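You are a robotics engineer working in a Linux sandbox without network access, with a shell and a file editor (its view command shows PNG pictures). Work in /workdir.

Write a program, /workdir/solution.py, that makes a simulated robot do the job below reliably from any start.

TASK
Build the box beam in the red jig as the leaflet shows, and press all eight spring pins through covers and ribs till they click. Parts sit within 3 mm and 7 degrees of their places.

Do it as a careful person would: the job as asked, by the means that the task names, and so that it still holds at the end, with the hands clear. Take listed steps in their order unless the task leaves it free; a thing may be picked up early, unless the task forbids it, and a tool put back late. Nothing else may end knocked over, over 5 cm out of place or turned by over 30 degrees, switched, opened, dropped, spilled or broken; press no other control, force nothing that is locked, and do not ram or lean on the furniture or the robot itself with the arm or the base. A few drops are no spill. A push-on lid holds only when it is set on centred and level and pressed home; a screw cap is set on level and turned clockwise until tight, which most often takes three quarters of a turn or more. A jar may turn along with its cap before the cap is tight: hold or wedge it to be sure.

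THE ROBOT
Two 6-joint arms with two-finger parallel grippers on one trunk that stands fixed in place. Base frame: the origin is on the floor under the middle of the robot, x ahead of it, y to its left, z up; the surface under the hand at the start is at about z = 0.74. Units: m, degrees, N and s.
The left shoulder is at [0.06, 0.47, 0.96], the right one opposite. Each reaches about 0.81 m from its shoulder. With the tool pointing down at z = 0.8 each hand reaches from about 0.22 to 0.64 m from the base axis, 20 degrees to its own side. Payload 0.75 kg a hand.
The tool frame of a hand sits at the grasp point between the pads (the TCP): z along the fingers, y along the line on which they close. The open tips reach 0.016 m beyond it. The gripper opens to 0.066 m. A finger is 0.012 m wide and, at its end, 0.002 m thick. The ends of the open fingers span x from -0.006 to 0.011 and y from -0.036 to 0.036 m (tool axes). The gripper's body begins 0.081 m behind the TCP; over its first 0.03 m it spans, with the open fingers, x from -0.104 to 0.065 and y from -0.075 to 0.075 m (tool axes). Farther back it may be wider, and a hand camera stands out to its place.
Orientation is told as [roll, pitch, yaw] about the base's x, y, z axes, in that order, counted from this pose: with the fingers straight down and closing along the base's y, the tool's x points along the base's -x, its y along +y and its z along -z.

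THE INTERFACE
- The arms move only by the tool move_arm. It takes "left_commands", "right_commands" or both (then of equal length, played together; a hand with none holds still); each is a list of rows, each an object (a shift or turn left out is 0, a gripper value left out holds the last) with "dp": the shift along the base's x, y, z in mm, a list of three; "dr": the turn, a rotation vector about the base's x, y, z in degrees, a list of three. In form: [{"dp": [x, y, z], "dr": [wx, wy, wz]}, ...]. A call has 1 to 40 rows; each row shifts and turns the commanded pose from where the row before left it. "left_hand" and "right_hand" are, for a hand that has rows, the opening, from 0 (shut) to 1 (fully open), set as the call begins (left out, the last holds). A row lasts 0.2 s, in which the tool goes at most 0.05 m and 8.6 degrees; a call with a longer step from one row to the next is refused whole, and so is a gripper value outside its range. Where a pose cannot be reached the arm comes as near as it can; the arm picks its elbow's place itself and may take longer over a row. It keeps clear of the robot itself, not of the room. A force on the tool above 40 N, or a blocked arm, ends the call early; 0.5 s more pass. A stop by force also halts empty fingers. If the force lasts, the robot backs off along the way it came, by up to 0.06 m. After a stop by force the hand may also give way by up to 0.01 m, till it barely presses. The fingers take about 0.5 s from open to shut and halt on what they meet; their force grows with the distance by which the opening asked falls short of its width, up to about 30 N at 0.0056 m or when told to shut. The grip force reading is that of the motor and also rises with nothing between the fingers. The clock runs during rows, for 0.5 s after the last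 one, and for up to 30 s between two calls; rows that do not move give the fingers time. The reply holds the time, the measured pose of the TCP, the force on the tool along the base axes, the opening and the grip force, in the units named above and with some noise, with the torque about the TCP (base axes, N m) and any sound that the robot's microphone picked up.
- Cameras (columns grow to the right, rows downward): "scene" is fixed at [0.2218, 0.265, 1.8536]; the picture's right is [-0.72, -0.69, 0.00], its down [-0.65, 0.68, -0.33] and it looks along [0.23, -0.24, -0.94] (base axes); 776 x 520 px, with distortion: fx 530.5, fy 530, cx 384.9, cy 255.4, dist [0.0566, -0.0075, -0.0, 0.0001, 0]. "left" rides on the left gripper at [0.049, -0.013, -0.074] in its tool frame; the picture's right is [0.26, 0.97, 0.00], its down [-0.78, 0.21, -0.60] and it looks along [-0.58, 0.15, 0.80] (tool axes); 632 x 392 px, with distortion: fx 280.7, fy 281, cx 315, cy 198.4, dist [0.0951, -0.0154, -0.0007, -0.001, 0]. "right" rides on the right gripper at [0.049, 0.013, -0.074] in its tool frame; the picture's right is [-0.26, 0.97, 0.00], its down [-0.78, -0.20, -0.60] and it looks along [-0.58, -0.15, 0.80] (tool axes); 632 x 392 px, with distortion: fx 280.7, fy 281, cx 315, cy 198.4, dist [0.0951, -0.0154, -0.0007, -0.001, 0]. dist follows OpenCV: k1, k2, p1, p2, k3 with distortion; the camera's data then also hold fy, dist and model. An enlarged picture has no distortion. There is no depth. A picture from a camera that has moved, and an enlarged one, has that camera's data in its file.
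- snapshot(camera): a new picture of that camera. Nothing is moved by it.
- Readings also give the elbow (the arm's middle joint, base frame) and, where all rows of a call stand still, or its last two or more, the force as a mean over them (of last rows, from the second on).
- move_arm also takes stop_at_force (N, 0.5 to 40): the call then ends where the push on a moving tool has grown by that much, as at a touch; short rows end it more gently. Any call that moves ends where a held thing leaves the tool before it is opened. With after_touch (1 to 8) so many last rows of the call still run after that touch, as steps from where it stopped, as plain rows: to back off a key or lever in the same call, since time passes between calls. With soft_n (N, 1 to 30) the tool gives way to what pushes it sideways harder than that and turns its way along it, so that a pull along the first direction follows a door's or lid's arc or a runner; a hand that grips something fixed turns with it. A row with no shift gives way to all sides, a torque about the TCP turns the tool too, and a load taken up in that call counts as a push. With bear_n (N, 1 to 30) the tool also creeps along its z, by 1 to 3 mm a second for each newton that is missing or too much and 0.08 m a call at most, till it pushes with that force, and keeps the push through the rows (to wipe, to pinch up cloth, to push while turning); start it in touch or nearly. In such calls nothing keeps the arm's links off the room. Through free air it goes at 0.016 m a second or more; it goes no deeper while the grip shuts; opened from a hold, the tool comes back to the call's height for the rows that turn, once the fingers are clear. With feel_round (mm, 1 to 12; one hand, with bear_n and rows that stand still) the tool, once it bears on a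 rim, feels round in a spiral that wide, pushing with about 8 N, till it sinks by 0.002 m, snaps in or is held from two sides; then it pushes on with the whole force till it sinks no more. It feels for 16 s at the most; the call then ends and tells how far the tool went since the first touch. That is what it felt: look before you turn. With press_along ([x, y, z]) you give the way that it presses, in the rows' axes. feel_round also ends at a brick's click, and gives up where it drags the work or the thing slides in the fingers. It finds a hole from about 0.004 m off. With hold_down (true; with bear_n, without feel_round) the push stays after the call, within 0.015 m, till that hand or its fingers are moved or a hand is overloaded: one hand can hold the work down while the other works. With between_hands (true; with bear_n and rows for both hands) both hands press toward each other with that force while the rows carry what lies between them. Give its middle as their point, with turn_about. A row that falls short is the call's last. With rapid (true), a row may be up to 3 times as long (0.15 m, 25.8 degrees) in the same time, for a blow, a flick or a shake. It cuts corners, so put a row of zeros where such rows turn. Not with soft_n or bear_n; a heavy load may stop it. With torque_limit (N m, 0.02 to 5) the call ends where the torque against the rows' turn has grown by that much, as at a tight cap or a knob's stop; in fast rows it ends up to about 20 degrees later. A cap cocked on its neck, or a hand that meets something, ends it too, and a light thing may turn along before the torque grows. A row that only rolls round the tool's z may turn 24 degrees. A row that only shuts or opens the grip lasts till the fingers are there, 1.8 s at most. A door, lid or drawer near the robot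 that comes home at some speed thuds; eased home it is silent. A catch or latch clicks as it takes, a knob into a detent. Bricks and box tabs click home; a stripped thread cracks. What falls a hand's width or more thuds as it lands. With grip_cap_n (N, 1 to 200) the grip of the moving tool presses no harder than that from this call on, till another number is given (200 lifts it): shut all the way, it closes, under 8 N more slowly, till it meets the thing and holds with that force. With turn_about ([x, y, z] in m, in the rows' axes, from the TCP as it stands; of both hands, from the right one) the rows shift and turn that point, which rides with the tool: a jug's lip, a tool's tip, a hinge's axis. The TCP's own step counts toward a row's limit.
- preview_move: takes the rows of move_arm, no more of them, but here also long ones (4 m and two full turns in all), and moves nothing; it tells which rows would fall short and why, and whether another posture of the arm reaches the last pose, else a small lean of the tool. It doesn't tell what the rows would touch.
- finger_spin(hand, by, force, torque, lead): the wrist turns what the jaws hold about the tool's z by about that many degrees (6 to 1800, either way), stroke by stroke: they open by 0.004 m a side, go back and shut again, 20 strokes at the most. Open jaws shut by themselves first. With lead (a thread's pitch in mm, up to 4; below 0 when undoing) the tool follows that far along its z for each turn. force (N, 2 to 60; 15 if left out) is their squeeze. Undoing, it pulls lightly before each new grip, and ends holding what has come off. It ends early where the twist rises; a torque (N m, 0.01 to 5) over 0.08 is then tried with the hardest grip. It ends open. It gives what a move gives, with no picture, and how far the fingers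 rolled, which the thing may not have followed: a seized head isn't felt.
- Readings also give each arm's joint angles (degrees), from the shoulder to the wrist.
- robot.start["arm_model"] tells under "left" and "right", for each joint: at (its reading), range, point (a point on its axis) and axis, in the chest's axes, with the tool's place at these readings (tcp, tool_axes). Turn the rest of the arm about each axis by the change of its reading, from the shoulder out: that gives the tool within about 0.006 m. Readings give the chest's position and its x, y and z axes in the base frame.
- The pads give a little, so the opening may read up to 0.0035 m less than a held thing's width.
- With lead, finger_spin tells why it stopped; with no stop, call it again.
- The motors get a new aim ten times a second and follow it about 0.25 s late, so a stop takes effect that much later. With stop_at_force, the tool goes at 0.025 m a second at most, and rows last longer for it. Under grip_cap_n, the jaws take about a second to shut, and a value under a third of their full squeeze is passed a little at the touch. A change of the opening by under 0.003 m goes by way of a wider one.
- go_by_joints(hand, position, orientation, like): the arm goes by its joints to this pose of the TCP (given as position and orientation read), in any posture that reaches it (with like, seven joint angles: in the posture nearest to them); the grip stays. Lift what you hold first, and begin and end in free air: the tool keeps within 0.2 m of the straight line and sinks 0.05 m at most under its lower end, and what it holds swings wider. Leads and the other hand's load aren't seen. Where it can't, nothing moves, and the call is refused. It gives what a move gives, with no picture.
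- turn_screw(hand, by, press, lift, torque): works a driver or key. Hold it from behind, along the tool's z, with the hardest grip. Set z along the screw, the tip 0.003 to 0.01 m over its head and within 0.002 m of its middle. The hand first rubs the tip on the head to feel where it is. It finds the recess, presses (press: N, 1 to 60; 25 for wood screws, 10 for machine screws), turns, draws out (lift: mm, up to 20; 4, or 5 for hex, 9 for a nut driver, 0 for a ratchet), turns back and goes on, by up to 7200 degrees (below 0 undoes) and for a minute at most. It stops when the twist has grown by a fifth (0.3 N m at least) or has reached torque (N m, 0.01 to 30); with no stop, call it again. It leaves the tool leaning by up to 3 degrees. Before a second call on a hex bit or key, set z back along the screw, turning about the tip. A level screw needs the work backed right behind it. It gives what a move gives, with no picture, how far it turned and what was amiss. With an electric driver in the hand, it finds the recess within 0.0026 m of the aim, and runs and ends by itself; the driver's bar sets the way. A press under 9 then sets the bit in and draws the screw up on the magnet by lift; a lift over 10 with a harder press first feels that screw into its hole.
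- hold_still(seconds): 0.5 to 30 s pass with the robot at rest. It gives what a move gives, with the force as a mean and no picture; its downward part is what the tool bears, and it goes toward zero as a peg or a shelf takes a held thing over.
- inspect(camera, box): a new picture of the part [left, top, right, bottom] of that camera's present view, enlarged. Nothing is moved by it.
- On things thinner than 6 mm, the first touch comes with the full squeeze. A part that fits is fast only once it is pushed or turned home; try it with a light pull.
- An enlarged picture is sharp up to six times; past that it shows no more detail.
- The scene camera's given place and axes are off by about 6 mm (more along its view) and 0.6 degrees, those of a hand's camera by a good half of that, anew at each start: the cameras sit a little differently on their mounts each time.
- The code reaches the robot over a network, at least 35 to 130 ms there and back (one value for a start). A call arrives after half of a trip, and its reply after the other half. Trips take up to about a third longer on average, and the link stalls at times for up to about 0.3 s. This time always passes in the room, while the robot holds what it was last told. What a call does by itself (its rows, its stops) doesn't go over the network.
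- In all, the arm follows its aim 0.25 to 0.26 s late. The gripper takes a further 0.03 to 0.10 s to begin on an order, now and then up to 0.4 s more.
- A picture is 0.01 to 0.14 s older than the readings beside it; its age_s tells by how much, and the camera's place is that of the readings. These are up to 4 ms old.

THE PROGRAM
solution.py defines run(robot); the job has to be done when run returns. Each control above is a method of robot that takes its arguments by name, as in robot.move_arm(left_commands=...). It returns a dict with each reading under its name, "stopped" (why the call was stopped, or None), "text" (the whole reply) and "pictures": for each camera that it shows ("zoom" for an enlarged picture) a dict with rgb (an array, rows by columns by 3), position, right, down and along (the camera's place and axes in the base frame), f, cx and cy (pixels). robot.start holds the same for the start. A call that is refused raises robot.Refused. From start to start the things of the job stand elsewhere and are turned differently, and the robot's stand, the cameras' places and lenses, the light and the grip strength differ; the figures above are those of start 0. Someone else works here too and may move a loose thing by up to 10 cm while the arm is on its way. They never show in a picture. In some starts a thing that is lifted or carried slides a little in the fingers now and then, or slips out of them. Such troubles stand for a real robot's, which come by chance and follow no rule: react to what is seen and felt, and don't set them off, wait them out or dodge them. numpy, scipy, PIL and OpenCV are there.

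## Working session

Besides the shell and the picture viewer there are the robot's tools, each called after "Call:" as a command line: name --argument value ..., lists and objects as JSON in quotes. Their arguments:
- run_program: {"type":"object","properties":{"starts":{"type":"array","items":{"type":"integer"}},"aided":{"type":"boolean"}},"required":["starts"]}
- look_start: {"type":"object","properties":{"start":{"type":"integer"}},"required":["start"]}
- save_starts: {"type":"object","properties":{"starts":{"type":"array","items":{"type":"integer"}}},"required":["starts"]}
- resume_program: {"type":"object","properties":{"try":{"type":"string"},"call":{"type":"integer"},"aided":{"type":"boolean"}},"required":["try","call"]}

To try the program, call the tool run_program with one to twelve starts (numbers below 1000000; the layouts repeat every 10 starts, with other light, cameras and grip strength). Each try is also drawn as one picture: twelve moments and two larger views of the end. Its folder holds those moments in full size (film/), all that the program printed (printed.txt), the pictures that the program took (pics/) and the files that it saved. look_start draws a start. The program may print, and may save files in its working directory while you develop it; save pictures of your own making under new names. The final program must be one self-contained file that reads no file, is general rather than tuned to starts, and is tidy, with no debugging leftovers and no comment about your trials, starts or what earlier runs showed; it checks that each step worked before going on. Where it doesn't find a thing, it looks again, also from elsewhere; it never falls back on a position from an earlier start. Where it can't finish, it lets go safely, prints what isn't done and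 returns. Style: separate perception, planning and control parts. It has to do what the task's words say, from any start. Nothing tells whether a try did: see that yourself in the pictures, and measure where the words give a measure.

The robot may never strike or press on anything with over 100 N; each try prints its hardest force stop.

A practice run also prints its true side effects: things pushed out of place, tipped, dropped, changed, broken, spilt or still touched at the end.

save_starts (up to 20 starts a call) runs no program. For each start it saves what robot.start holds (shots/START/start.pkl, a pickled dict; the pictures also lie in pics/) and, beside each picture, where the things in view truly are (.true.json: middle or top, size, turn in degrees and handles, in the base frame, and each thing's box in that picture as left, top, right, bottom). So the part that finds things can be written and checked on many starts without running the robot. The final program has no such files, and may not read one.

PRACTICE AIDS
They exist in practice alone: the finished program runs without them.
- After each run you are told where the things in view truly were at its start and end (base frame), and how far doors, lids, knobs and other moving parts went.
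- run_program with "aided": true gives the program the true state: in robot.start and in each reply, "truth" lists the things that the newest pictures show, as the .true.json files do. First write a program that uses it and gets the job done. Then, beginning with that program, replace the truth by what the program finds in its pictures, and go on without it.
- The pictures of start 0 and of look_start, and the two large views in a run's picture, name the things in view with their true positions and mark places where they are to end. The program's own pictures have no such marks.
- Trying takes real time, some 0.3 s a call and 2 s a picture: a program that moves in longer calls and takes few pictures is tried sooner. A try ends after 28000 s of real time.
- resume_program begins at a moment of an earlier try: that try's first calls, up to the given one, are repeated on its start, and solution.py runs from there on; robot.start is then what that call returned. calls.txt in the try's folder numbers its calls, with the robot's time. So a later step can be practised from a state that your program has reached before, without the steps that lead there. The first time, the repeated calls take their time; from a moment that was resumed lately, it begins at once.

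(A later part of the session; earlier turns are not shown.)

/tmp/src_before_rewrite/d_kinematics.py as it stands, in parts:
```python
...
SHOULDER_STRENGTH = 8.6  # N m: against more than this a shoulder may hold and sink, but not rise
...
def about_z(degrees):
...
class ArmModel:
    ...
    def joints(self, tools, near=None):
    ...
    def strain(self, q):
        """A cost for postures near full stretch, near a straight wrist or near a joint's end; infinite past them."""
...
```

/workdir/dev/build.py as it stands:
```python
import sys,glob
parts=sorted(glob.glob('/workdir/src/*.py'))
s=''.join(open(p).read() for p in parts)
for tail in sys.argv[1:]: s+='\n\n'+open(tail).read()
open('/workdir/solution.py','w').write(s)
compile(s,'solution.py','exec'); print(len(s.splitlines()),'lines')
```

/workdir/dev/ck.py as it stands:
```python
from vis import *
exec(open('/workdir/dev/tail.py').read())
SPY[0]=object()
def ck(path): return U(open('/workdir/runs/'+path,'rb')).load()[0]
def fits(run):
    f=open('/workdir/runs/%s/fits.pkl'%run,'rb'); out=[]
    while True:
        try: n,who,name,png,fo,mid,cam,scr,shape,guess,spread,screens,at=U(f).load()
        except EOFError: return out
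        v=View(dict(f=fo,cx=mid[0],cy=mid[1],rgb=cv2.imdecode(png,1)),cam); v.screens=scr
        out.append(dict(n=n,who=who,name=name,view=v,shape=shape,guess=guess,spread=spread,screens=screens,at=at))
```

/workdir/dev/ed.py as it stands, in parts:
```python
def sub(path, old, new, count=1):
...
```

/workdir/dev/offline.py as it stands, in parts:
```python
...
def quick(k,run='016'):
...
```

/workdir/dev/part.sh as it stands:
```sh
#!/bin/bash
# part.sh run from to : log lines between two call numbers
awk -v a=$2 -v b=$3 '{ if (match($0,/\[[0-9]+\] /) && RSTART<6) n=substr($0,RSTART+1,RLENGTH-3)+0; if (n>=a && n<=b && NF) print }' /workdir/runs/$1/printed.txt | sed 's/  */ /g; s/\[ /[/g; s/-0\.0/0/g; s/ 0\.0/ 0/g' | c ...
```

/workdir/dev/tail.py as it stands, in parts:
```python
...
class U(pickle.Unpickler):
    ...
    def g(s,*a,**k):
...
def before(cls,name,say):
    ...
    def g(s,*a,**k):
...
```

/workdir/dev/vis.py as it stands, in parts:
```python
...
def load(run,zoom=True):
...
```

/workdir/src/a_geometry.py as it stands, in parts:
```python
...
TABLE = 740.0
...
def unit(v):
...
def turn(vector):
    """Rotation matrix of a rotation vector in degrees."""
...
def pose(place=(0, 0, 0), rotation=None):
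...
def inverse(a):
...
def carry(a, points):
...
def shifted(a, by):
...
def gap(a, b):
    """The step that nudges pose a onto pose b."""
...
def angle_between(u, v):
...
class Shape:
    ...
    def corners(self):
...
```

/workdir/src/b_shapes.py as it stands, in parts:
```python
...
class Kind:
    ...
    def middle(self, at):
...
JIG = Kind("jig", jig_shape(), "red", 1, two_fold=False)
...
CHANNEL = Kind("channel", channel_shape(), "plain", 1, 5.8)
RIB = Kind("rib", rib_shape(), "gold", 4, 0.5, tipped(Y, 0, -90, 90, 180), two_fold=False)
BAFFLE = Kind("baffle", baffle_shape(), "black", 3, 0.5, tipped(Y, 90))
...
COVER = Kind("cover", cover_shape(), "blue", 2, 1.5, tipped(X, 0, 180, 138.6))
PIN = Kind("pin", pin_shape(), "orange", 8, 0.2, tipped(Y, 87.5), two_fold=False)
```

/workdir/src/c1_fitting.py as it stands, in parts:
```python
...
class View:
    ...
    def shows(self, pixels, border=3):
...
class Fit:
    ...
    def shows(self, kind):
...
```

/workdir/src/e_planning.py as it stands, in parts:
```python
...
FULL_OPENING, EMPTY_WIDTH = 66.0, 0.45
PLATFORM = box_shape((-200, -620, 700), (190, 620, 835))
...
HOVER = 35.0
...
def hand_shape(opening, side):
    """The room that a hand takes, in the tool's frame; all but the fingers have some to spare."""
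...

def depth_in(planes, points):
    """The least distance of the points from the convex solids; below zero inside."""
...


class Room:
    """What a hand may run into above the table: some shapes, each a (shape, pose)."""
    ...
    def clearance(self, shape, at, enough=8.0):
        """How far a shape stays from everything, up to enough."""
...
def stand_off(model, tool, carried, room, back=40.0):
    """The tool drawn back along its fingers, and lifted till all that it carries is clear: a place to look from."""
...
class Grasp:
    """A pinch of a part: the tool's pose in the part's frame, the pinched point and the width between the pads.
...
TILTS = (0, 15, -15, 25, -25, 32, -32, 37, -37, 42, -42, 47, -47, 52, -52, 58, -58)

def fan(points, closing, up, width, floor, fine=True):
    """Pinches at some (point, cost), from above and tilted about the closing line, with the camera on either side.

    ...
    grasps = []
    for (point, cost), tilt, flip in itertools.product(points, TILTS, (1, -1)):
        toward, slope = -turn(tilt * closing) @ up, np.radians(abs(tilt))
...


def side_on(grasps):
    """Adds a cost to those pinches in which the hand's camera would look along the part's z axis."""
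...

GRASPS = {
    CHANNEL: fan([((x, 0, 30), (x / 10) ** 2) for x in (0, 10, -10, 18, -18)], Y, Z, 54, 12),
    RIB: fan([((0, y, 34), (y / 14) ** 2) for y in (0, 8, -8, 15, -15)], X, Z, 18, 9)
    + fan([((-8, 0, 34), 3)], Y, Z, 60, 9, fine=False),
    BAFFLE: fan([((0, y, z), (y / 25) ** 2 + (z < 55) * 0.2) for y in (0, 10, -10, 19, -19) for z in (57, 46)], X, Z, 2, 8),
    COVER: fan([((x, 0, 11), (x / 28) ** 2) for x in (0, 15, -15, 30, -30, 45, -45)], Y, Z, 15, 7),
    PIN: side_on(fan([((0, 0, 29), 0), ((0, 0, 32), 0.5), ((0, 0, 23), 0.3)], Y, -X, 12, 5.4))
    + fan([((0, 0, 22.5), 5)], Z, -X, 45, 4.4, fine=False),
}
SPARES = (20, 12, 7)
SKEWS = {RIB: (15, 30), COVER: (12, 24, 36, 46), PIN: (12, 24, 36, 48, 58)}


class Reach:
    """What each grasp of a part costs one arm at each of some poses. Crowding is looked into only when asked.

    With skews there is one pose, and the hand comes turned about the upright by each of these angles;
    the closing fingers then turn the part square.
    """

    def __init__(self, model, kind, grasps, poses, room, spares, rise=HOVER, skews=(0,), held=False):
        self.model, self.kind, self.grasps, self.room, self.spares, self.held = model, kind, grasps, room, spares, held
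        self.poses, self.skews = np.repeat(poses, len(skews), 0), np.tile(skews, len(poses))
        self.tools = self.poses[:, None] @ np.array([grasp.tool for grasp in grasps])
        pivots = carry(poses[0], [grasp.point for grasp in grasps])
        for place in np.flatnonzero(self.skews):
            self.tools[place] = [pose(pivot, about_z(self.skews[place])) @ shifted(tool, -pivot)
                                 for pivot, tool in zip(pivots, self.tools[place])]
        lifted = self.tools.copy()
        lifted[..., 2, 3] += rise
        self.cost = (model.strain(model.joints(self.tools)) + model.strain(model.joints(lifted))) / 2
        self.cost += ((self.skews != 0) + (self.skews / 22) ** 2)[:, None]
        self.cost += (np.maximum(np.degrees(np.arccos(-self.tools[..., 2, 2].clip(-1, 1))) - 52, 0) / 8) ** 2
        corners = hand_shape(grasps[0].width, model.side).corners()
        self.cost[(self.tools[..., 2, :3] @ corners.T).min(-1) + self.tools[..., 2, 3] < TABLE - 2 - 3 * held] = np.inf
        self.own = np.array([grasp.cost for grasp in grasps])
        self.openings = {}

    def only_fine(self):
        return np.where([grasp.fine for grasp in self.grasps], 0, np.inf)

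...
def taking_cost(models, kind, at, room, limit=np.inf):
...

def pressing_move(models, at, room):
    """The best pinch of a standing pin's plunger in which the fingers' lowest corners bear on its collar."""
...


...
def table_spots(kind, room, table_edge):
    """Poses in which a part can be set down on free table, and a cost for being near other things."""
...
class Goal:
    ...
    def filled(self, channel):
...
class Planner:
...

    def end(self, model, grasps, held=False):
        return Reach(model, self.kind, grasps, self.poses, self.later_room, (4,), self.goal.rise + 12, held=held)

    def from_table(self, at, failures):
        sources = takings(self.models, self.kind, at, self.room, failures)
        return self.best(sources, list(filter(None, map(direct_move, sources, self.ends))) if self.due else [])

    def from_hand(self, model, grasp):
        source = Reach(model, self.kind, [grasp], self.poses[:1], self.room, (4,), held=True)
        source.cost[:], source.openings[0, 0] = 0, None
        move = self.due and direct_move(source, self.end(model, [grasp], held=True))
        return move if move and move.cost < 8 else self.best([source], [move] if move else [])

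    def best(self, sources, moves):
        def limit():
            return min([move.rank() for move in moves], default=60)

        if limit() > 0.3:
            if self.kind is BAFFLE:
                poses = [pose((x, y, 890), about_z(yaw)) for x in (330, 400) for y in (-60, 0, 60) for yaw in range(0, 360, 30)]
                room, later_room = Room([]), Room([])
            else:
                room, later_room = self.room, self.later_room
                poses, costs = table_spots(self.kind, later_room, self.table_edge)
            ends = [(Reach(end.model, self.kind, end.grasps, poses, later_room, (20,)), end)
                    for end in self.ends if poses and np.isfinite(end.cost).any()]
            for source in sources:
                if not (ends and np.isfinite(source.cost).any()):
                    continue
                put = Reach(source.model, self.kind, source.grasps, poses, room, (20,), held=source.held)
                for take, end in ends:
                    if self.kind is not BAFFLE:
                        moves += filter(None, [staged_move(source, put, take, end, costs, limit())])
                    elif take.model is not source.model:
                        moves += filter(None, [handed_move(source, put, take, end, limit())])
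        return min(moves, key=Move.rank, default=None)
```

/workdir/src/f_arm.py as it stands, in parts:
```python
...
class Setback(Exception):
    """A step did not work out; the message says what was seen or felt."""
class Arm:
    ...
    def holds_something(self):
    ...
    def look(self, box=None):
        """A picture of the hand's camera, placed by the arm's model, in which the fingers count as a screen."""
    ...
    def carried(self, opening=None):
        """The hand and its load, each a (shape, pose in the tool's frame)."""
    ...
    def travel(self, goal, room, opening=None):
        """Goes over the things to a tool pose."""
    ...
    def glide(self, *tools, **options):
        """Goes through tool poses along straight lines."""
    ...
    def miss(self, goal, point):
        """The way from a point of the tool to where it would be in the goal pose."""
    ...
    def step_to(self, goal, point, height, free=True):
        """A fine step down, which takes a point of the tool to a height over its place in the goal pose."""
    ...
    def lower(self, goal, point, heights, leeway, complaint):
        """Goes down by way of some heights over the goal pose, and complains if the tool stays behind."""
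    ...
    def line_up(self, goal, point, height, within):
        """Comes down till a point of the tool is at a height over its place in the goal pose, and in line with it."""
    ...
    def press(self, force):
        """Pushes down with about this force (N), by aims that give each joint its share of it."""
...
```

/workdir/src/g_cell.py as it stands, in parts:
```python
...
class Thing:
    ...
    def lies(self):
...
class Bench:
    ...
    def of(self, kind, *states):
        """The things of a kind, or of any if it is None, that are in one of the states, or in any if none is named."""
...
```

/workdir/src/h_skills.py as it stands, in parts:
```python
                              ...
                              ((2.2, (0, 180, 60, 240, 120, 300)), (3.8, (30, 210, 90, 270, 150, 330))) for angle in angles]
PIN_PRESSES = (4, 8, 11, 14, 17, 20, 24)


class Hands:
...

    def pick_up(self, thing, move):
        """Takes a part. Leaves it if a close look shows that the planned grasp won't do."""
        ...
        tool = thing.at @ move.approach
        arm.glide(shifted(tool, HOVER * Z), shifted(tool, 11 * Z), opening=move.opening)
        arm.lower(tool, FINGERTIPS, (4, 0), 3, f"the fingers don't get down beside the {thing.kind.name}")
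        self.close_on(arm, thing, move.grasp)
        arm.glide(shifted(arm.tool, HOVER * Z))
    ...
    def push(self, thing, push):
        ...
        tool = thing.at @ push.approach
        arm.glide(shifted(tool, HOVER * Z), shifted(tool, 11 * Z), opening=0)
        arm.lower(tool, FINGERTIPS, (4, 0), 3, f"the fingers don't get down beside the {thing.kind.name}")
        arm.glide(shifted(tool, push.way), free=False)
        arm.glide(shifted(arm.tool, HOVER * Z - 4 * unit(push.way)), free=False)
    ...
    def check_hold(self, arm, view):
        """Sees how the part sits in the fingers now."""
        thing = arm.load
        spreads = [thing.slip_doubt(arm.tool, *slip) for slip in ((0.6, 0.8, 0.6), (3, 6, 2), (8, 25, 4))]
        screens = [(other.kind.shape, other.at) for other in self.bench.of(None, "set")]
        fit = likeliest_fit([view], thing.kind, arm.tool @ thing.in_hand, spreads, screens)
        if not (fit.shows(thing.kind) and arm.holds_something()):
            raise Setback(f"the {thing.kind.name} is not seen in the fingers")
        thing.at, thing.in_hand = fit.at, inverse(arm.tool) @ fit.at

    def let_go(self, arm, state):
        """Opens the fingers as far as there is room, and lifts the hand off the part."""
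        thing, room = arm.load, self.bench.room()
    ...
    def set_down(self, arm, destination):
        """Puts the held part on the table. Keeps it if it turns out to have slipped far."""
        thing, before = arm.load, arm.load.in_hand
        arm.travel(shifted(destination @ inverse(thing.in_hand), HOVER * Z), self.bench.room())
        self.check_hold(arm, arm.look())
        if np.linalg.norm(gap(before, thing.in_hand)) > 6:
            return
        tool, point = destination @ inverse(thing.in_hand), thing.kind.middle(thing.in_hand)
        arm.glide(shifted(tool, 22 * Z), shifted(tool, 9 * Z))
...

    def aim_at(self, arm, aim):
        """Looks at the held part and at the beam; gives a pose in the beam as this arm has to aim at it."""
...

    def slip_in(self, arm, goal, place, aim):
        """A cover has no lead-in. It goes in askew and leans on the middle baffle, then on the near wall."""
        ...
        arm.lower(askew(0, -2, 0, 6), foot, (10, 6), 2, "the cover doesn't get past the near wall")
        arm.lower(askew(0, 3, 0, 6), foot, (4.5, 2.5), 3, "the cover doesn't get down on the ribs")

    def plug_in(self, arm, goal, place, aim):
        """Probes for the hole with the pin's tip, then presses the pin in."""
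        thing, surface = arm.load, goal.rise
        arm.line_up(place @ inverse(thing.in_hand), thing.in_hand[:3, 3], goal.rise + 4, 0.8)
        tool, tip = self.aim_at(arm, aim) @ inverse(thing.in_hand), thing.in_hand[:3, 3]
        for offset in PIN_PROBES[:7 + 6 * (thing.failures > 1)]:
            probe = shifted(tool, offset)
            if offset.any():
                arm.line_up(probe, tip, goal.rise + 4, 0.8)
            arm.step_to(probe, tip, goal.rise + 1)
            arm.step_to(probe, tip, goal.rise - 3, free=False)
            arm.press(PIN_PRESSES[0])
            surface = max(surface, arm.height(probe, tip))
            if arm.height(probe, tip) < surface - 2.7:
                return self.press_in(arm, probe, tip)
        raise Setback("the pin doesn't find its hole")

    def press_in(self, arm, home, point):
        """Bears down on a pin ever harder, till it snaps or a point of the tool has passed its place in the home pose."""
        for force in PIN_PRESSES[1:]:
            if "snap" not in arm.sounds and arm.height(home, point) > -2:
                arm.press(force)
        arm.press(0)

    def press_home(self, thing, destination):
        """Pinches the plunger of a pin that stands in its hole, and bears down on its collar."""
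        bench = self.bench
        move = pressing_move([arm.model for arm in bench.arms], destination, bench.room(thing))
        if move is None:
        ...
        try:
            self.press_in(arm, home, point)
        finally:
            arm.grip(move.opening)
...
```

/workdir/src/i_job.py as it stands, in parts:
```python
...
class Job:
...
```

```bash
cd /workdir && cat dev/ed.py && python3 - <<'E'
import sys; sys.path.insert(0,'dev')
from ed import sub
H='src/h_skills.py'
sub(H,'PIN_PRESSES = (4, 8, 11, 14, 17, 20, 24)\n','')
sub(H,'''        if not (fit.shows(thing.kind) and arm.holds_something()):
            raise Setback(f"the {thing.kind.name} is not seen in the fingers")
        thing.at, thing.in_hand = fit.at, inverse(arm.tool) @ fit.at
''','''        if not (fit.shows(thing.kind) and arm.holds_something()):
            raise Setback(f"the {thing.kind.name} is not seen in the fingers")
        slide = gap(arm.tool @ thing.in_hand, fit.at)
        thing.at, thing.in_hand = fit.at, inverse(arm.tool) @ fit.at
        return max(np.linalg.norm(slide[:3]), np.linalg.norm(slide[3:]))
''')
sub(H,'"""Sees how the part sits in the fingers now."""','"""Sees how the part sits in the fingers now; tells how far it has slid or swung."""')
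sub(H,'''        thing, before = arm.load, arm.load.in_hand
        arm.travel(shifted(destination @ inverse(thing.in_hand), HOVER * Z), self.bench.room())
        self.check_hold(arm, arm.look())
        if np.linalg.norm(gap(before, thing.in_hand)) > 6:
            return
''','''        thing = arm.load
        arm.travel(shifted(destination @ inverse(thing.in_hand), HOVER * Z), self.bench.room())
        if self.check_hold(arm, arm.look()) > 5:
            return
''')
old=open(H).read()
a=old.index('    def aim_at('); b=old.index('    def slip_in(')
new='''    def aim_at(self, arm, aim, leeway=4.0):
        """Looks at the held part and at the beam; gives a pose in the beam as this arm has to aim at it."""
        view = arm.look()
        if self.check_hold(arm, view) > leeway:
            raise Setback(f"the {arm.load.kind.name} has slid in the fingers")
        return self.bench.seen_place(view, aim)

    def build_in(self, arm, goal, destination):
        """Puts the held part in its place. Keeps it if it turns out to have slipped far."""
        bench, thing = self.bench, arm.load
        above = shifted(destination @ inverse(thing.in_hand), (goal.rise + 10) * Z)
        arm.travel(stand_off(arm.model, above, arm.carried(), bench.room(), 25), bench.room())
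        view = arm.look()
        if self.check_hold(arm, view) > 5:
            return
        place, aim, arm.sounds = bench.seen_place(view, destination), destination, []
        if thing.kind is BAFFLE or thing.kind is not CHANNEL and thing.failures % 2:
            aim = self.look_across(arm, destination)
        {COVER: self.slip_in, PIN: self.plug_in}.get(thing.kind, self.lower_in)(arm, goal, place @ inverse(destination) @ aim, aim)
        self.let_go(arm, "perched")
        self.check_set(arm, thing, destination)

    def lower_in(self, arm, goal, place, aim):
        """Lowers a channel, rib or baffle between its guides, which take it the last bit of the way."""
        thing = arm.load
        arm.line_up(place @ inverse(thing.in_hand), thing.in_hand[:3, 3], goal.rise + 3, 3.0 if thing.kind is CHANNEL else 1.0)
        tool, foot = self.aim_at(arm, aim) @ inverse(thing.in_hand), thing.in_hand[:3, 3]
        for height, leeway in ((13, 4), (10, 4), (0, 11.5)) if thing.kind is CHANNEL else ((36, 3.5), (19, 4), (7, 3.5), (0, 8)):
            if arm.height(tool, foot) > height + 1:
                arm.step_to(tool, foot, height, free=False)
            for force in (5, 8, 11):
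                if arm.height(tool, foot) > height + leeway:
                    arm.press(force)
                    self.aim_at(arm, aim)
                    tool = shifted(tool, -arm.miss(tool, foot) * [1, 1, 0])
            if arm.height(tool, foot) > height + leeway:
                raise Setback(f"the {thing.kind.name} is held up, {arm.height(tool, foot):.0f} mm short")

'''
old=old[:a]+new+old[b:]
a=old.index('    def plug_in('); b=old.index('    def press_home(')
new='''    def plug_in(self, arm, goal, place, aim):
        """Probes for the hole with the pin's tip, then presses the pin in."""
        thing, surface = arm.load, goal.rise
        for offset in PIN_PROBES[:7 + 6 * (thing.failures > 1)]:
            arm.line_up(shifted(place, offset) @ inverse(thing.in_hand), thing.in_hand[:3, 3], goal.rise + 4, 0.8)
            place = self.aim_at(arm, aim)
            probe, tip = shifted(place, offset) @ inverse(thing.in_hand), thing.in_hand[:3, 3]
            arm.step_to(probe, tip, goal.rise + 1)
            arm.step_to(probe, tip, goal.rise - 3, free=False)
            arm.press(4)
            surface = max(surface, arm.height(probe, tip))
            if arm.height(probe, tip) < surface - 2.7:
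                self.aim_at(arm, aim)
                return self.press_in(arm, probe, tip, (8, 11, 14, 17))
        raise Setback("the pin doesn't find its hole")

    def press_in(self, arm, home, point, forces):
        """Bears down on a pin ever harder, till it snaps or a point of the tool has passed its place in the home pose."""
        begin = arm.miss(home, point)
        for force in forces:
            if "snap" in arm.sounds or arm.height(home, point) < -2:
                break
            if np.linalg.norm((arm.miss(home, point) - begin)[:2]) > 4:
                raise Setback("the pin slides aside")
            arm.press(force)
        arm.press(0)

'''
old=old[:a]+new+old[b:]
open(H,'w').write(old)
sub(H,'self.press_in(arm, home, point)\n','self.press_in(arm, home, point, (8, 11, 14, 17, 20, 24))\n')
sub(H,'arm.lower(askew(0, 3, 0, 6)','arm.lower(askew(0, 4, 0, 6)')
E
cat > /tmp/s.py <<'E'
import sys; sys.path.insert(0,'/workdir/dev')
from ck import *
import glob
f=sorted(glob.glob('/workdir/runs/036_start16/ck_*'),key=lambda s:int(s.split('_')[-1][:-4]))
j=ck(f[0].split('runs/')[1]); b=j.bench
for th in b.of(PIN):
    built=[(o.kind.shape,o.at) for o in b.of(None,'fixed','set')]
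    later=Room(built+[g.filled(j.channel()) for g in j.goals_before(th)])
    print(PIN.middle(th.at).round(),th.at[:3,2].round(2),'later %.1f now %.1f'%(taking_cost(j.models,PIN,th.at,later),taking_cost(j.models,PIN,th.at,b.room(th))),j.must_move(th))
E
python3 dev/build.py; python3 /tmp/s.py
```

```text
def sub(path, old, new, count=1):
    path='/workdir/'+path if not path.startswith('/') else path
    s=open(path).read(); assert s.count(old)==count or (count==0 and old in s),(path,old,s.count(old)); open(path,'w').write(s.replace(old,new))
2470 lines
[ 607. -322.  746.] [-0.96  0.28  0.05] later 0.0 now 0.0 False
[ 675. -289.  746.] [ 0.62 -0.79  0.05] later 2.6 now 2.6 False
[487. -91. 746.] [ 0.94 -0.32  0.05] later 0.0 now 0.0 False
[ 286. -111.  746.] [-0.96 -0.26  0.05] later 0.0 now 0.0 False
[ 455. -148.  746.] [ 0.32 -0.95  0.05] later 0.0 now 0.0 False
[ 382. -130.  747.] [0.6  0.8  0.05] later 0.0 now 0.0 False
[623.  50. 746.] [0.33 0.94 0.05] later inf now 8.2 True
[486.  88. 746.] [-0.26  0.96  0.05] later 3.7 now 6.9 False
```

```bash
cd /workdir && dev/part.sh 036_start16 0 100 330 | grep 'PICK\|SURVEY\|!!\|SET\|BUILD'; ls runs/036_start16/ck*; sed -i 's/j=ck(f\[0\]/j=ck(f[int(sys.argv[1])]/' /tmp/s.py; python3 /tmp/s.py 1
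```

```text
PICK pin [623. 50. 746.] by left t42L o65 w45 sk0 cost 7.6 final False
PICK channel [418. 97. 763.] by left t37L o66.0 w54 sk0 cost 0.1 final True
!! [49] the channel is not where it was
SURVEY baf[595 349 779] baf[595 389 779] baf[595 429 780] cha[397 46 763] rib[349 309 759] rib[453 293 759] rib[324 15 759] rib[714 334 759] cov[356 -208 748] cov[476 -268 748] pin[607 -322 747] pin[675 -289 746] pin[487 -92 746] pin[286 -111 746] pin[455 -148 746] pin[383 -130 747] pin[623 50 746] pin[486 88 746]
PICK pin [623. 50. 746.] by left t42L o65 w45 sk0 cost 7.5 final False
PICK channel [397. 46. 763.] by left t25H o66.0 w54 sk0 cost 0.2 final True
BUILD IN channel [0. 0. 0.] by left t25H bend 45
PICK rib [349. 309. 759.] by left t15H o38 w18 sk0 cost 0 final True
BUILD IN rib [33. 0. 2.] by left t16H bend 53
runs/036_start16/ck_108.pkl
runs/036_start16/ck_131.pkl
runs/036_start16/ck_158.pkl
runs/036_start16/ck_185.pkl
runs/036_start16/ck_214.pkl
runs/036_start16/ck_259.pkl
runs/036_start16/ck_334.pkl
runs/036_start16/ck_382.pkl
runs/036_start16/ck_43.pkl
runs/036_start16/ck_433.pkl
runs/036_start16/ck_479.pkl
runs/036_start16/ck_554.pkl
runs/036_start16/ck_600.pkl
runs/036_start16/ck_653.pkl
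runs/036_start16/ck_698.pkl
runs/036_start16/ck_765.pkl
runs/036_start16/ck_82.pkl
runs/036_start16/ck_829.pkl
[ 607. -322.  747.] [-0.96  0.29  0.05] later 0.0 now 0.0 False
[ 675. -289.  746.] [ 0.62 -0.79  0.05] later 2.6 now 2.6 False
[487. -92. 746.] [ 0.95 -0.32  0.05] later 0.0 now 0.0 False
[ 286. -111.  746.] [-0.96 -0.26  0.05] later 0.0 now 0.0 False
[ 455. -148.  746.] [ 0.32 -0.94  0.05] later 0.0 now 0.0 False
[ 383. -130.  747.] [0.59 0.81 0.05] later 0.0 now 0.0 False
[624.  51. 746.] [0.38 0.92 0.06] later inf now inf False
[486.  88. 746.] [-0.29  0.96  0.05] later 3.4 now 3.4 False
```

```bash
cd /workdir && timeout 560 python3 /tmp/r.py
```

```text
0 pin [ 639. -222.  746.] later 6.7 now 6.7 bare 6.7 0.5s push right t39 way [25. 35.  0.] move [13. 31.  0.] turn 20 -> 5.9 3.0s
0 pin [636.  48. 747.] later inf now 11.3 bare 11.3 0.2s push None 3.5s
1 cover [627. -81. 749.] later 5.7 now 4.6 bare 4.6 0.3s
1 pin [ 526. -186.  746.] later 7.9 now 7.5 bare 7.5 1.3s push None 1.8s
2 pin [ 689. -267.  746.] later 5.2 now 5.2 bare 5.2 0.2s push right t32 way [-40. -16.   0.] move [-23. -13.   0.] turn 66 -> 0.0 4.0s
2 pin [ 583. -354.  746.] later inf now inf bare inf 1.2s push None 2.6s
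2 pin [603. -71. 747.] later inf now 4.5 bare 4.5 0.3s
4 pin [ 510. -411.  747.] later 5.1 now 5.1 bare 5.1 0.7s push right t44 way [-43.  -0.   0.] move [-35.   0.   0.] turn -1 -> 0.0 4.2s
5 pin [629.  81. 746.] later 9.2 now 5.5 bare 5.5 0.2s push left t44 way [-15.  40.   0.] move [ 0. 21.  0.] turn -65 -> 0.4 4.5s
5 pin [630. -65. 747.] later 9.7 now 6.5 bare 6.5 0.2s push right t39 way [ 17. -40.   0.] move [ -2. -26.   0.] turn -43 -> 0.7 4.0s
6 pin [623.  50. 746.] later inf now 8.2 bare 8.2 0.2s push left t39 way [-18.  -3.   0.] move [-5. -4.  0.] turn 17 -> 9.1 3.4s
7 pin [ 789. -427.  746.] later 8.9 now 8.9 bare 8.9 0.1s push right t54 way [-26. -34.   0.] move [ -8. -13.   0.] turn 73 -> 3.4 4.1s
7 pin [ 715. -304.  746.] later 5.3 now 5.3 bare 5.3 0.1s push right t32 way [-42. -10.   0.] move [-26.  -3.   0.] turn -66 -> 0.1 4.0s
8 pin [643. -52. 747.] later inf now 9.1 bare 9.1 0.2s push right t44 way [  1. -28.   0.] move [  6. -13.   0.] turn 33 -> 3.6 4.1s
8 pin [ 645. -298.  746.] later 7.8 now 7.8 bare 7.8 0.6s push right t39 way [23. 16.  0.] move [8. 3. 0.] turn 43 -> 0.3 4.0s
9 pin [646. -64. 746.] later inf now 5.9 bare 5.9 0.2s push right t39 way [-18.  21.   0.] move [-3.  9.  0.] turn -42 -> 3.3 3.6s
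9 pin [493. -46. 747.] later 7.9 now inf bare 7.9 1.2s push None 1.1s
```

```bash
cd /workdir && python3 - <<'E'
import sys; sys.path.insert(0,'dev')
from ed import sub
P='src/e_planning.py'
s=open(P).read()
a=s.index('GRASPS = {'); b=s.index('def pressing_move(')
new='''GRASPS = {
    CHANNEL: fan([((x, 0, 30), (x / 10) ** 2) for x in (0, 10, -10, 18, -18)], Y, Z, 54, 12),
    RIB: fan([((0, y, 34), (y / 14) ** 2) for y in (0, 8, -8, 15, -15)], X, Z, 18, 9),
    BAFFLE: fan([((0, y, z), (y / 25) ** 2 + (z < 55) * 0.2) for y in (0, 10, -10, 19, -19) for z in (57, 46)], X, Z, 2, 8),
    COVER: fan([((x, 0, 11), (x / 28) ** 2) for x in (0, 15, -15, 30, -30, 45, -45)], Y, Z, 15, 7),
    PIN: side_on(fan([((0, 0, 29), 0), ((0, 0, 32), 0.5), ((0, 0, 23), 0.3)], Y, -X, 12, 5.4)),
}
ROUGH_GRASPS = {
    RIB: fan([((-8, 0, 34), 3)], Y, Z, 60, 9, False)
    + fan([((2, 0, 37), 1)], Y, X, 49, 7.5, False)
    + fan([((-8, 0, 16), 1)], Y, -X, 49, 9, False)
    + fan([((-8, 0, 12), 2)], Y, -Z, 49, 8, False)
    + fan([((0, y, 4), abs(y) / 10) for y in (0, 12, -12)], X, -Z, 18, 9, False)
    + [grasp for up in (X, -X) for grasp in fan([((0, y, 19), 1) for y in (0, 12, -12)], Z, up, 38, 7.5, False)],
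    BAFFLE: [grasp for up in (X, -X) for grasp in fan([((0, 0, 18), 1)], Y, up, 49, 1.5, False, TILTS[:5])]
    + fan([((0, y, 8), 1) for y in (0, 12, -12)], X, -Z, 2, 8, False)
    + [grasp for side in (1, -1) for grasp in fan([((0, 20 * side, z), 1) for z in (15, 35, 55)], X, side * Y, 2, 8, False)],
    COVER: fan([((x, 0, 1), 1 + (x / 28) ** 2) for x in (0, 15, -15, 30, -30)], Y, -Z, 49, 8, False),
}
SPARES = (20, 12, 7)


def both_ways(*angles):
    return [0] + [sign * angle for angle in angles for sign in (1, -1)]


TWISTS = {
    RIB: [(skew, 0) for skew in both_ways(15, 30)],
    COVER: [(skew, 0) for skew in both_ways(12, 24, 36, 46)],
    PIN: [(skew, roll) for roll in both_ways(14, 26, 36) for skew in both_ways(12, 24, 36, 48, 58) if abs(skew) < 30 or not roll],
}


class Reach:
    """What each grasp of a part costs one arm at each of some poses. Crowding is looked into only when asked.

    With twists there is one pose, and the hand comes skewed about the upright and rolled about the part's z axis
    by each of these pairs of angles; the closing fingers then turn the part square.
    """

    def __init__(self, model, kind, grasps, poses, room, spares, rise=HOVER, twists=((0, 0),), held=False):
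        self.model, self.kind, self.grasps, self.room, self.spares, self.held = model, kind, grasps, room, spares, held
        self.poses, self.twists = np.repeat(poses, len(twists), 0), np.tile(twists, (len(poses), 1))
        self.tools = self.poses[:, None] @ np.array([grasp.tool for grasp in grasps])
        pivots = carry(poses[0], [grasp.point for grasp in grasps])
        for place in np.flatnonzero(self.twists.any(1)):
            rotation = about_z(self.twists[place, 0]) @ turn(self.twists[place, 1] * poses[0][:3, 2])
            self.tools[place, :, :3] = rotation @ self.tools[place, :, :3]
            self.tools[place, :, :3, 3] += pivots - pivots @ rotation.T
        lifted = self.tools.copy()
        lifted[..., 2, 3] += rise
        self.cost = (model.strain(model.joints(self.tools)) + model.strain(model.joints(lifted))) / 2
        self.cost += ((self.twists != 0) + (self.twists / [24, 20]) ** 2).sum(1, keepdims=True)
        self.cost += (np.maximum(np.degrees(np.arccos(-self.tools[..., 2, 2].clip(-1, 1))) - 52, 0) / 8) ** 2
        floor = TABLE - 2 - 3 * held - np.abs(self.twists[:, 1:]) / 25
        for width in {grasp.width for grasp in grasps}:
            lowest = (self.tools[..., 2, :3] @ hand_shape(width, model.side).corners().T).min(-1) + self.tools[..., 2, 3]
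            self.cost[(lowest < floor) & [grasp.width == width for grasp in grasps]] = np.inf
        self.own, self.fine = np.array([grasp.cost for grasp in grasps]), np.array([grasp.fine for grasp in grasps])
        self.openings = {}

    def check(self, place, index):
        """Adds the cost of crowding and picks the opening; tells whether that had been done before."""
        if (place, index) in self.openings:
            return True
        own, tool, choices = Room([(self.kind.shape, self.poses[place])] * (not self.held)), self.tools[place, index], []
        skewed = self.twists[place, 0] != 0
        for rank, spare in enumerate((18, 26, 38, 54) if skewed else self.spares):
            opening = min(self.grasps[index].width + spare, FULL_OPENING)
            hand, least = hand_shape(opening, self.model.side), 5.0
            landed = shifted(tool, max(TABLE - carry(tool, hand.corners())[:, 2].min(), 0) * Z)
            for above in (shifted(landed, rise * Z) for rise in (0, 10, 24)):
                least = min(least, self.room.clearance(hand, above, 5.0))
                if least < 0.2 or own.clearance(hand, above, 3.0) < (1.7 if skewed else 0.8):
                    break
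            else:
                if landed[2, 3] < tool[2, 3] + 9:
                    choices.append((0.3 * rank + ((5 - least) / 3) ** 2, opening))
                    if least >= 5:
                        break
        if choices and skewed:
            squared = tool @ inverse(self.grasps[index].tool)
            choices = choices if self.room.clearance(self.kind.shape, squared, 1.0) > 0 else []
        crowding, self.openings[place, index] = min(choices, default=(np.inf, None))
        self.cost[place, index] += crowding
        return False

    def check_best(self, index):
        return self.check(self.cost[:, index].argmin(), index)

    def easiest(self, limit=np.inf):
        """The cheapest grasp that has room, and its cost; that is infinite if none stays under the limit."""
        while True:
            total = self.cost.min(0) + self.own
            index = total.argmin()
            if not total[index] < limit:
                return index, np.inf
            if self.check_best(index):
                return index, total[index]


def takings(models, kind, at, room, failures=0):
    """For each arm, the ways to take a part up from where it lies. Each failure brings other ways to the fore."""
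    grasps = GRASPS[kind] + ROUGH_GRASPS.get(kind, [])
    grasps = [grasp for grasp in grasps if at[2, :3] @ grasp.tool[:3, 2] < -0.35] or grasps
    sources = [Reach(model, kind, grasps, [at], room, SPARES, twists=TWISTS.get(kind, [(0, 0)])) for model in models]
    for source in sources * (failures > 1):
        source.cost += 3 * np.random.default_rng(failures).random(len(source.grasps))
    for source in sources * (kind is CHANNEL):
        loads = [source.model.linkage.loads(q, kind.weight)[1] for q in source.model.joints(source.tools[0])]
        source.cost += (np.maximum(np.array(loads) + 0.6 - SHOULDER_STRENGTH, 0) / 0.6) ** 2
    return sources


def taking_cost(models, kind, at, room, limit=np.inf):
    return min(source.easiest(limit)[1] for source in takings(models, kind, at, room))


class Move:
    """One carry of a part: who takes it and how, and where it goes: to its goal, onto the table, or to the other hand."""

    def __init__(self, cost, source, index, destination, final=False, taker=None):
        place, grasp = source.cost[:, index].argmin(), source.grasps[index]
        self.cost, self.side = cost, source.model.side
        self.twist, self.taking_cost = source.twists[place], source.cost[place, index]
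        self.grasp = Grasp(grasp.tool, grasp.point, grasp.width, fine=grasp.fine and abs(self.twist[1]) < 20)
        self.approach = inverse(source.poses[place]) @ source.tools[place, index]
        self.opening, self.destination, self.final, self.taker = source.openings[place, index], destination, final, taker

    def rank(self):
        return self.cost - 2.5 * self.final

    def still_fits(self, model, kind, at, room):
        """Whether the grasp is about as good with the part in this pose; the opening is picked anew."""
        reach = Reach(model, kind, [self.grasp], [at], room, SPARES, twists=[self.twist])
        reach.check(0, 0)
        self.opening = reach.openings[0, 0]
        return reach.cost[0, 0] < self.taking_cost + 2.5


def direct_move(source, goal):
    """Takes the part to its goal in the grasp in which it is picked up; the goal has the source's grasps."""
    while True:
        twists = source.twists[source.cost.argmin(0)]
        total = source.cost.min(0) + goal.cost.min(0) + source.own + 3 * twists.any(1)
        total[~source.fine | (np.abs(twists[:, 1]) > 20)] = np.inf
        index = total.argmin()
        if not np.isfinite(total[index]):
            return None
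        if source.check_best(index) and goal.check_best(index):
            return Move(total[index], source, index, goal.poses[goal.cost[:, index].argmin()], final=True)


def staged_move(source, put, take, goal, spot_costs, limit):
    """Sets the part down where an arm can take it again in a grasp that suits the goal."""
    while True:
        first, second = source.cost.min(0) + source.own / 2 + put.cost, take.cost + goal.cost.min(0) + goal.own
        total = first.min(1) + second.min(1) + spot_costs
        spot = total.argmin()
        if not total[spot] < limit:
            return None
        one, two = first[spot].argmin(), second[spot].argmin()
        if source.check_best(one) and goal.check_best(two) and put.check(spot, one) and take.check(spot, two):
            return Move(total[spot], source, one, put.poses[spot])


def handed_move(source, give, take, goal, spot_costs, limit):
    """Holds the part out so that the other hand can take it in a grasp that suits the goal.

    From a rough grasp any fine one is a gain, even if it doesn't suit the goal.
    """
    meeting = np.full((len(give.grasps), len(take.grasps)), np.inf)
    for giving, taking in zip(give.cost + spot_costs[:, None], take.cost):
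        meeting = np.minimum(meeting, giving[:, None] + taking)
    meeting[give.tools[0, :, :3, 2] @ take.tools[0, :, :3, 2].T > 0.3] = np.inf
    tried, detour = set(), np.where(source.fine, np.inf, 8)[:, None]
    while True:
        total = meeting + (source.cost.min(0) + source.own / 2)[:, None] + np.minimum(goal.cost.min(0), detour) + goal.own
        one, two = np.unravel_index(total.argmin(), total.shape)
        if not total[one, two] < limit:
            return None
        if not (source.check_best(one) and goal.check_best(two)):
            continue
        spot = (give.cost[:, one] + take.cost[:, two] + spot_costs).argmin()
        opening = min(take.grasps[two].width + 16, FULL_OPENING)
        if (one, two) in tried:
            taking = Reach(take.model, take.kind, [take.grasps[two]], [take.poses[spot]], take.room, (16,))
            taking.openings[0, 0] = opening
            return Move(total[one, two], source, one, give.poses[spot], taker=Move(0, taking, 0, None))
        giver = Room([(hand_shape(min(give.grasps[one].width + 16, FULL_OPENING), give.model.side), give.tools[spot, one])])
        hand, tool = hand_shape(opening, take.model.side), take.tools[spot, two]
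        least = 12
        for by in (0 * Z, -20 * tool[:3, 2], -45 * tool[:3, 2], 20 * give.tools[spot, one, :3, 2], 12 * Z, -12 * Z):
            least = min(least, giver.clearance(hand, shifted(tool, by), 12)) if least > 4 else 0
        meeting[one, two] += ((12 - least) / 6) ** 2 if least > 4 else np.inf
        tried.add((one, two))


def meeting_spots(kind):
    """Poses in which a part can be held out between the arms, and a cost for not being upright."""
    ups = [up for up in itertools.product((0, 1, -1), repeat=3) if any(up)]
    leans = [turn(unit(np.cross(up, Z) + 1e-6 * X) * angle_between(up, Z)) for up in ups]
    spots = [shifted(pose(rotation=about_z(yaw) @ lean) @ pose(-kind.centre), (x, y, 920))
             for lean in leans for yaw in range(0, 360, 30) for x, y in ((340, 0), (400, 50), (400, -50))]
    return spots, np.array([0.7 * (spot[2, 2] < 0.9) + 3 * (kind is not BAFFLE) for spot in spots])


'''
s=s[:a]+new+s[b:]
a=s.index('    def end(self, model, grasps, held=False):')
new='''    def end(self, model, grasps, held=False):
        return Reach(model, self.kind, grasps, self.poses, self.later_room, (4,), self.goal.rise + 12, held=held)

    def from_table(self, at, failures):
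        sources = takings(self.models, self.kind, at, self.room, failures)
        moves = [direct_move(source, self.end(source.model, source.grasps)) for source in sources * self.due]
        return self.best(sources, list(filter(None, moves)))

    def from_hand(self, model, grasp):
        source = Reach(model, self.kind, [grasp], self.poses[:1], self.room, (4,), held=True)
        source.cost[:], source.openings[0, 0] = 0, None
        move = self.due and direct_move(source, self.end(model, [grasp], held=True))
        return move if move and move.cost < 8 else self.best([source], [move] if move else [])

    def best(self, sources, moves):
        """The best of these moves, and of those that lead to the goal by way of the table or of the other hand."""
        def limit():
            return min([move.rank() for move in moves], default=60)

        sources = [source for source in sources if np.isfinite(source.easiest()[1])]
        if sources and self.kind is not BAFFLE and limit() > 0.3:
            poses, costs = table_spots(self.kind, self.later_room, self.table_edge)
            takes = [(Reach(end.model, self.kind, end.grasps, poses, self.later_room, (20,)), end)
                     for end in self.ends if poses and np.isfinite(end.cost).any()]
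            for source in sources * bool(takes):
                put = Reach(source.model, self.kind, source.grasps, poses, self.room, (20,), held=source.held)
                for take, end in takes:
                    moves += filter(None, [staged_move(source, put, take, end, costs, limit())])
        if self.kind in ROUGH_GRASPS and limit() > (0.3 if self.kind is BAFFLE else 6):
            poses, costs = meeting_spots(self.kind)
            for source, end in itertools.product(sources, self.ends):
                if end.model is not source.model:
                    give, take = (Reach(reach.model, self.kind, reach.grasps, poses, Room([]), (20,), 0) for reach in (source, end))
                    moves += filter(None, [handed_move(source, give, take, end, costs, limit())])
        return min(moves, key=Move.rank, default=None)
'''
s=s[:a]+new
open(P,'w').write(s)
sub(P,'def fan(points, closing, up, width, floor, fine=True):','def fan(points, closing, up, width, floor, fine=True, tilts=TILTS):')
sub(P,'itertools.product(points, TILTS, (1, -1))','itertools.product(points, tilts, (1, -1))')
H='src/h_skills.py'
sub(H,'''        arm.lower(tool, FINGERTIPS, (4, 0), 3, f"the fingers don't get down beside the {thing.kind.name}")
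        self.close_on''','''        self.straddle(arm, tool, thing)
        self.close_on''')
sub(H,'''        arm.glide(shifted(tool, HOVER * Z), shifted(tool, 11 * Z), opening=move.opening)
        self.straddle(arm, tool, thing)''','''        self.reach_down(arm, tool, move.opening, thing)''')
sub(H,'''        arm.glide(shifted(tool, HOVER * Z), shifted(tool, 11 * Z), opening=0)
        arm.lower(tool, FINGERTIPS, (4, 0), 3, f"the fingers don't get down beside the {thing.kind.name}")
''','''        self.reach_down(arm, tool, 0, thing)
''')
sub(H,'''    def pick_up(self, thing, move):''','''    def reach_down(self, arm, tool, opening, thing):
        """Brings the fingers down beside a part. If the table stops one, the hand bears on it and sinks as they shut."""
        landing = max(TABLE - carry(tool, hand_shape(opening, arm.side).corners())[:, 2].min(), 0)
        arm.glide(shifted(tool, HOVER * Z), shifted(tool, (landing + 11) * Z), opening=opening)
        arm.lower(tool, FINGERTIPS, (landing + 4, 0), landing + 3, f"the fingers don't get down beside the {thing.kind.name}")

    def pick_up(self, thing, move):''')
sub('dev/tail.py',"m.skew","m.twist")
sub('/tmp/q.py',"sk%.0f'","sk%s'"); sub('/tmp/q.py',"m.skew","m.twist")
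E
python3 dev/build.py; cat > /tmp/r2.py <<'E'
import sys; sys.path.insert(0,'/workdir/dev')
from offline import *
def how(models,kind,at,room):
    best=None
    for s in takings(models,kind,at,room):
        i,c=s.easiest()
        if np.isfinite(c) and (best is None or c<best.cost): best=Move(c,s,i,None)
    return 'none' if best is None else '%.1f %s t%.0f tw%s o%s'%(best.cost,best.side[0],angle_between((at@best.approach)[:3,2],-Z),best.twist,best.opening)
if __name__=='__main__':
  for k in range(10):
    b=quick(k); C=b.of(JIG)[0].at@pose((0,0,10)); models=[a.model for a in b.arms]
    fixed=[(t.kind.shape,t.at) for t in b.things if t.state=='fixed']+[(PLATFORM,np.eye(4))]
    beam=[(g.kind.shape,C@g.in_channel) for g in GOALS if g.kind in (CHANNEL,BAFFLE,COVER)]
    for th in b.things:
        if th.state!='loose' or th.kind in (CHANNEL,BAFFLE): continue
        t0=time.time(); later=taking_cost(models,th.kind,th.at,Room(fixed+beam),4)
        if later<4: continue
        print(k,th.kind.name,th.kind.middle(th.at).round(),'| later',how(models,th.kind,th.at,Room(fixed+beam)),'| now',how(models,th.kind,th.at,b.room(th)),'%.1fs'%(time.time()-t0),flush=True)
E
python3 /tmp/r2.py
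```

```text
2513 lines
0 pin [ 639. -222.  746.] | later none | now none 1.1s
0 pin [636.  48. 747.] | later none | now 10.5 l t37 tw[-12  36] o30 0.2s
1 cover [627. -81. 749.] | later 5.6 r t42 tw[-36   0] o66.0 | now 4.5 r t42 tw[-36   0] o53 0.1s
1 pin [ 526. -186.  746.] | later 8.8 r t49 tw[24 26] o38 | now 6.3 r t38 tw[24 26] o38 2.8s
2 pin [ 583. -354.  746.] | later 5.9 r t42 tw[12 14] o66 | now 5.9 r t42 tw[12 14] o66 1.8s
2 pin [603. -71. 747.] | later 8.8 r t31 tw[-12 -14] o66 | now 3.0 r t38 tw[  0 -26] o32 0.5s
4 pin [ 510. -411.  747.] | later 4.4 r t45 tw[  0 -36] o32 | now 4.4 r t45 tw[  0 -36] o32 1.0s
5 pin [629.  81. 746.] | later 8.1 l t28 tw[-24  26] o30 | now 4.7 l t37 tw[ 0 36] o32 0.3s
6 pin [623.  50. 746.] | later none | now 7.7 l t44 tw[  0 -36] o24 0.4s
7 pin [ 789. -427.  746.] | later 8.7 r t49 tw[12 36] o30 | now 8.7 r t49 tw[12 36] o30 0.0s
8 pin [643. -52. 747.] | later none | now 6.8 r t38 tw[ 24 -26] o30 0.3s
8 pin [ 645. -298.  746.] | later 6.4 r t41 tw[12 14] o66 | now 6.4 r t41 tw[12 14] o66 1.1s
9 rib [709. 130. 759.] | later 4.9 l t52 tw[30  0] o44 | now 4.9 l t52 tw[30  0] o44 0.0s
9 pin [646. -64. 746.] | later none | now 4.6 r t37 tw[  0 -14] o32 0.2s
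```

```bash
cd /workdir && python3 - <<'E'
import sys; sys.path.insert(0,'dev')
from ed import sub
P='src/e_planning.py'
s=open(P).read()
a=s.index('    def check(self, place, index):'); b=s.index('    def check_best(')
new='''    def check(self, place, index):
        """Adds the cost of crowding and picks the opening; tells whether that had been done before."""
        if (place, index) in self.openings:
            return True
        own, tool, choices = Room([(self.kind.shape, self.poses[place])] * (not self.held)), self.tools[place, index], []
        width, skewed, side = self.grasps[index].width, self.twists[place, 0] != 0, self.model.side
        for rank, spare in enumerate((18, 26, 38, 54) if skewed else self.spares):
            opening = min(width + spare, FULL_OPENING)
            (hand, landed), least = hand_on_table(opening, side, tool), 5.0
            for above in (shifted(landed, rise * Z) for rise in (0, 10, 24)):
                least = min(least, self.room.clearance(hand, above, 5.0))
                if least < 0.2 or own.clearance(hand, above, 3.0) < (1.7 if skewed else 0.8):
                    break
            else:
                shutting = (self.room.clearance(*hand_on_table(part, side, tool), 1) for part in np.arange(opening - 8, width, -8))
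                if landed[2, 3] < tool[2, 3] + 9 and all(clearance > 0 for clearance in shutting):
                    choices.append((0.3 * rank + ((5 - least) / 3) ** 2, opening))
                    if least >= 5:
                        break
        if choices and skewed:
            squared = tool @ inverse(self.grasps[index].tool)
            choices = choices if self.room.clearance(self.kind.shape, squared, 1.0) > 0 else []
        crowding, self.openings[place, index] = min(choices, default=(np.inf, None))
        self.cost[place, index] += crowding
        return False

'''
s=s[:a]+new+s[b:]
open(P,'w').write(s)
sub(P,'''def depth_in(planes, points):''','''def hand_on_table(opening, side, tool):
    """The hand's shape, and the tool's pose lifted as far as the table would lift it."""
    hand = hand_shape(opening, side)
    return hand, shifted(tool, max(TABLE - carry(tool, hand.corners())[:, 2].min(), 0) * Z)


def depth_in(planes, points):''')
sub('src/h_skills.py','landing = max(TABLE - carry(tool, hand_shape(opening, arm.side).corners())[:, 2].min(), 0)','landing = (hand_on_table(opening, arm.side, tool)[1] - tool)[2, 3]')
E
python3 dev/build.py; python3 /tmp/r2.py; cat > /tmp/draw.py <<'E'
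import sys; sys.path.insert(0,'/workdir/dev')
from offline import *
def draw(b,s=0.8):
    im=np.full((int(620*s),int(1100*s),3),255,np.uint8)
    def px(p): return np.c_[(550-p[:,1])*s,(880-p[:,0])*s].astype(np.int32)
    col={'pin':(0,120,255),'rib':(0,190,190),'cover':(255,100,0),'jig':(0,0,200)}
    for t in b.things:
        if not t.lies(): continue
        for so in t.kind.shape.solids: cv2.polylines(im,[cv2.convexHull(px(carry(t.at,so)))],True,col.get(t.kind.name,(90,90,90)),1,cv2.LINE_AA)
    return im
if __name__=='__main__':
    ims=[]
    for k in map(int,sys.argv[1:]):
        im=draw(quick(k)); cv2.putText(im,str(k),(5,25),0,1,(0,0,0),2); ims.append(im)
    cv2.imwrite('/tmp/lay.png',np.vstack([np.hstack(ims[i:i+2]) for i in range(0,len(ims),2)]))
E
python3 /tmp/draw.py 0 1 2 4 8 9
```

```text
2519 lines
0 pin [ 639. -222.  746.] | later none | now none 1.1s
0 pin [636.  48. 747.] | later none | now 10.5 l t37 tw[-12  36] o30 0.2s
1 cover [627. -81. 749.] | later 5.6 r t42 tw[-36   0] o66.0 | now 4.5 r t42 tw[-36   0] o53 0.1s
1 pin [ 526. -186.  746.] | later none | now none 3.1s
2 pin [ 583. -354.  746.] | later none | now none 2.3s
2 pin [603. -71. 747.] | later none | now 3.0 r t38 tw[  0 -26] o32 0.5s
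4 pin [ 510. -411.  747.] | later none | now none 3.8s
5 pin [629.  81. 746.] | later 8.1 l t28 tw[-24  26] o30 | now 4.7 l t37 tw[ 0 36] o32 0.3s
6 pin [623.  50. 746.] | later none | now 7.7 l t44 tw[  0 -36] o24 0.4s
7 pin [ 789. -427.  746.] | later 8.7 r t49 tw[12 36] o30 | now 8.7 r t49 tw[12 36] o30 0.0s
8 pin [643. -52. 747.] | later none | now 6.8 r t38 tw[ 24 -26] o30 0.3s
8 pin [ 645. -298.  746.] | later 7.4 r t12 tw[48  0] o38 | now 7.4 r t12 tw[48  0] o38 1.3s
9 rib [709. 130. 759.] | later 4.9 l t52 tw[30  0] o44 | now 4.9 l t52 tw[30  0] o44 0.0s
9 pin [646. -64. 746.] | later none | now 4.6 r t37 tw[  0 -14] o32 0.2s
9 pin [493. -46. 747.] | later 4.3 r t36 tw[ 0 36] o32 | now none 2.5s
```

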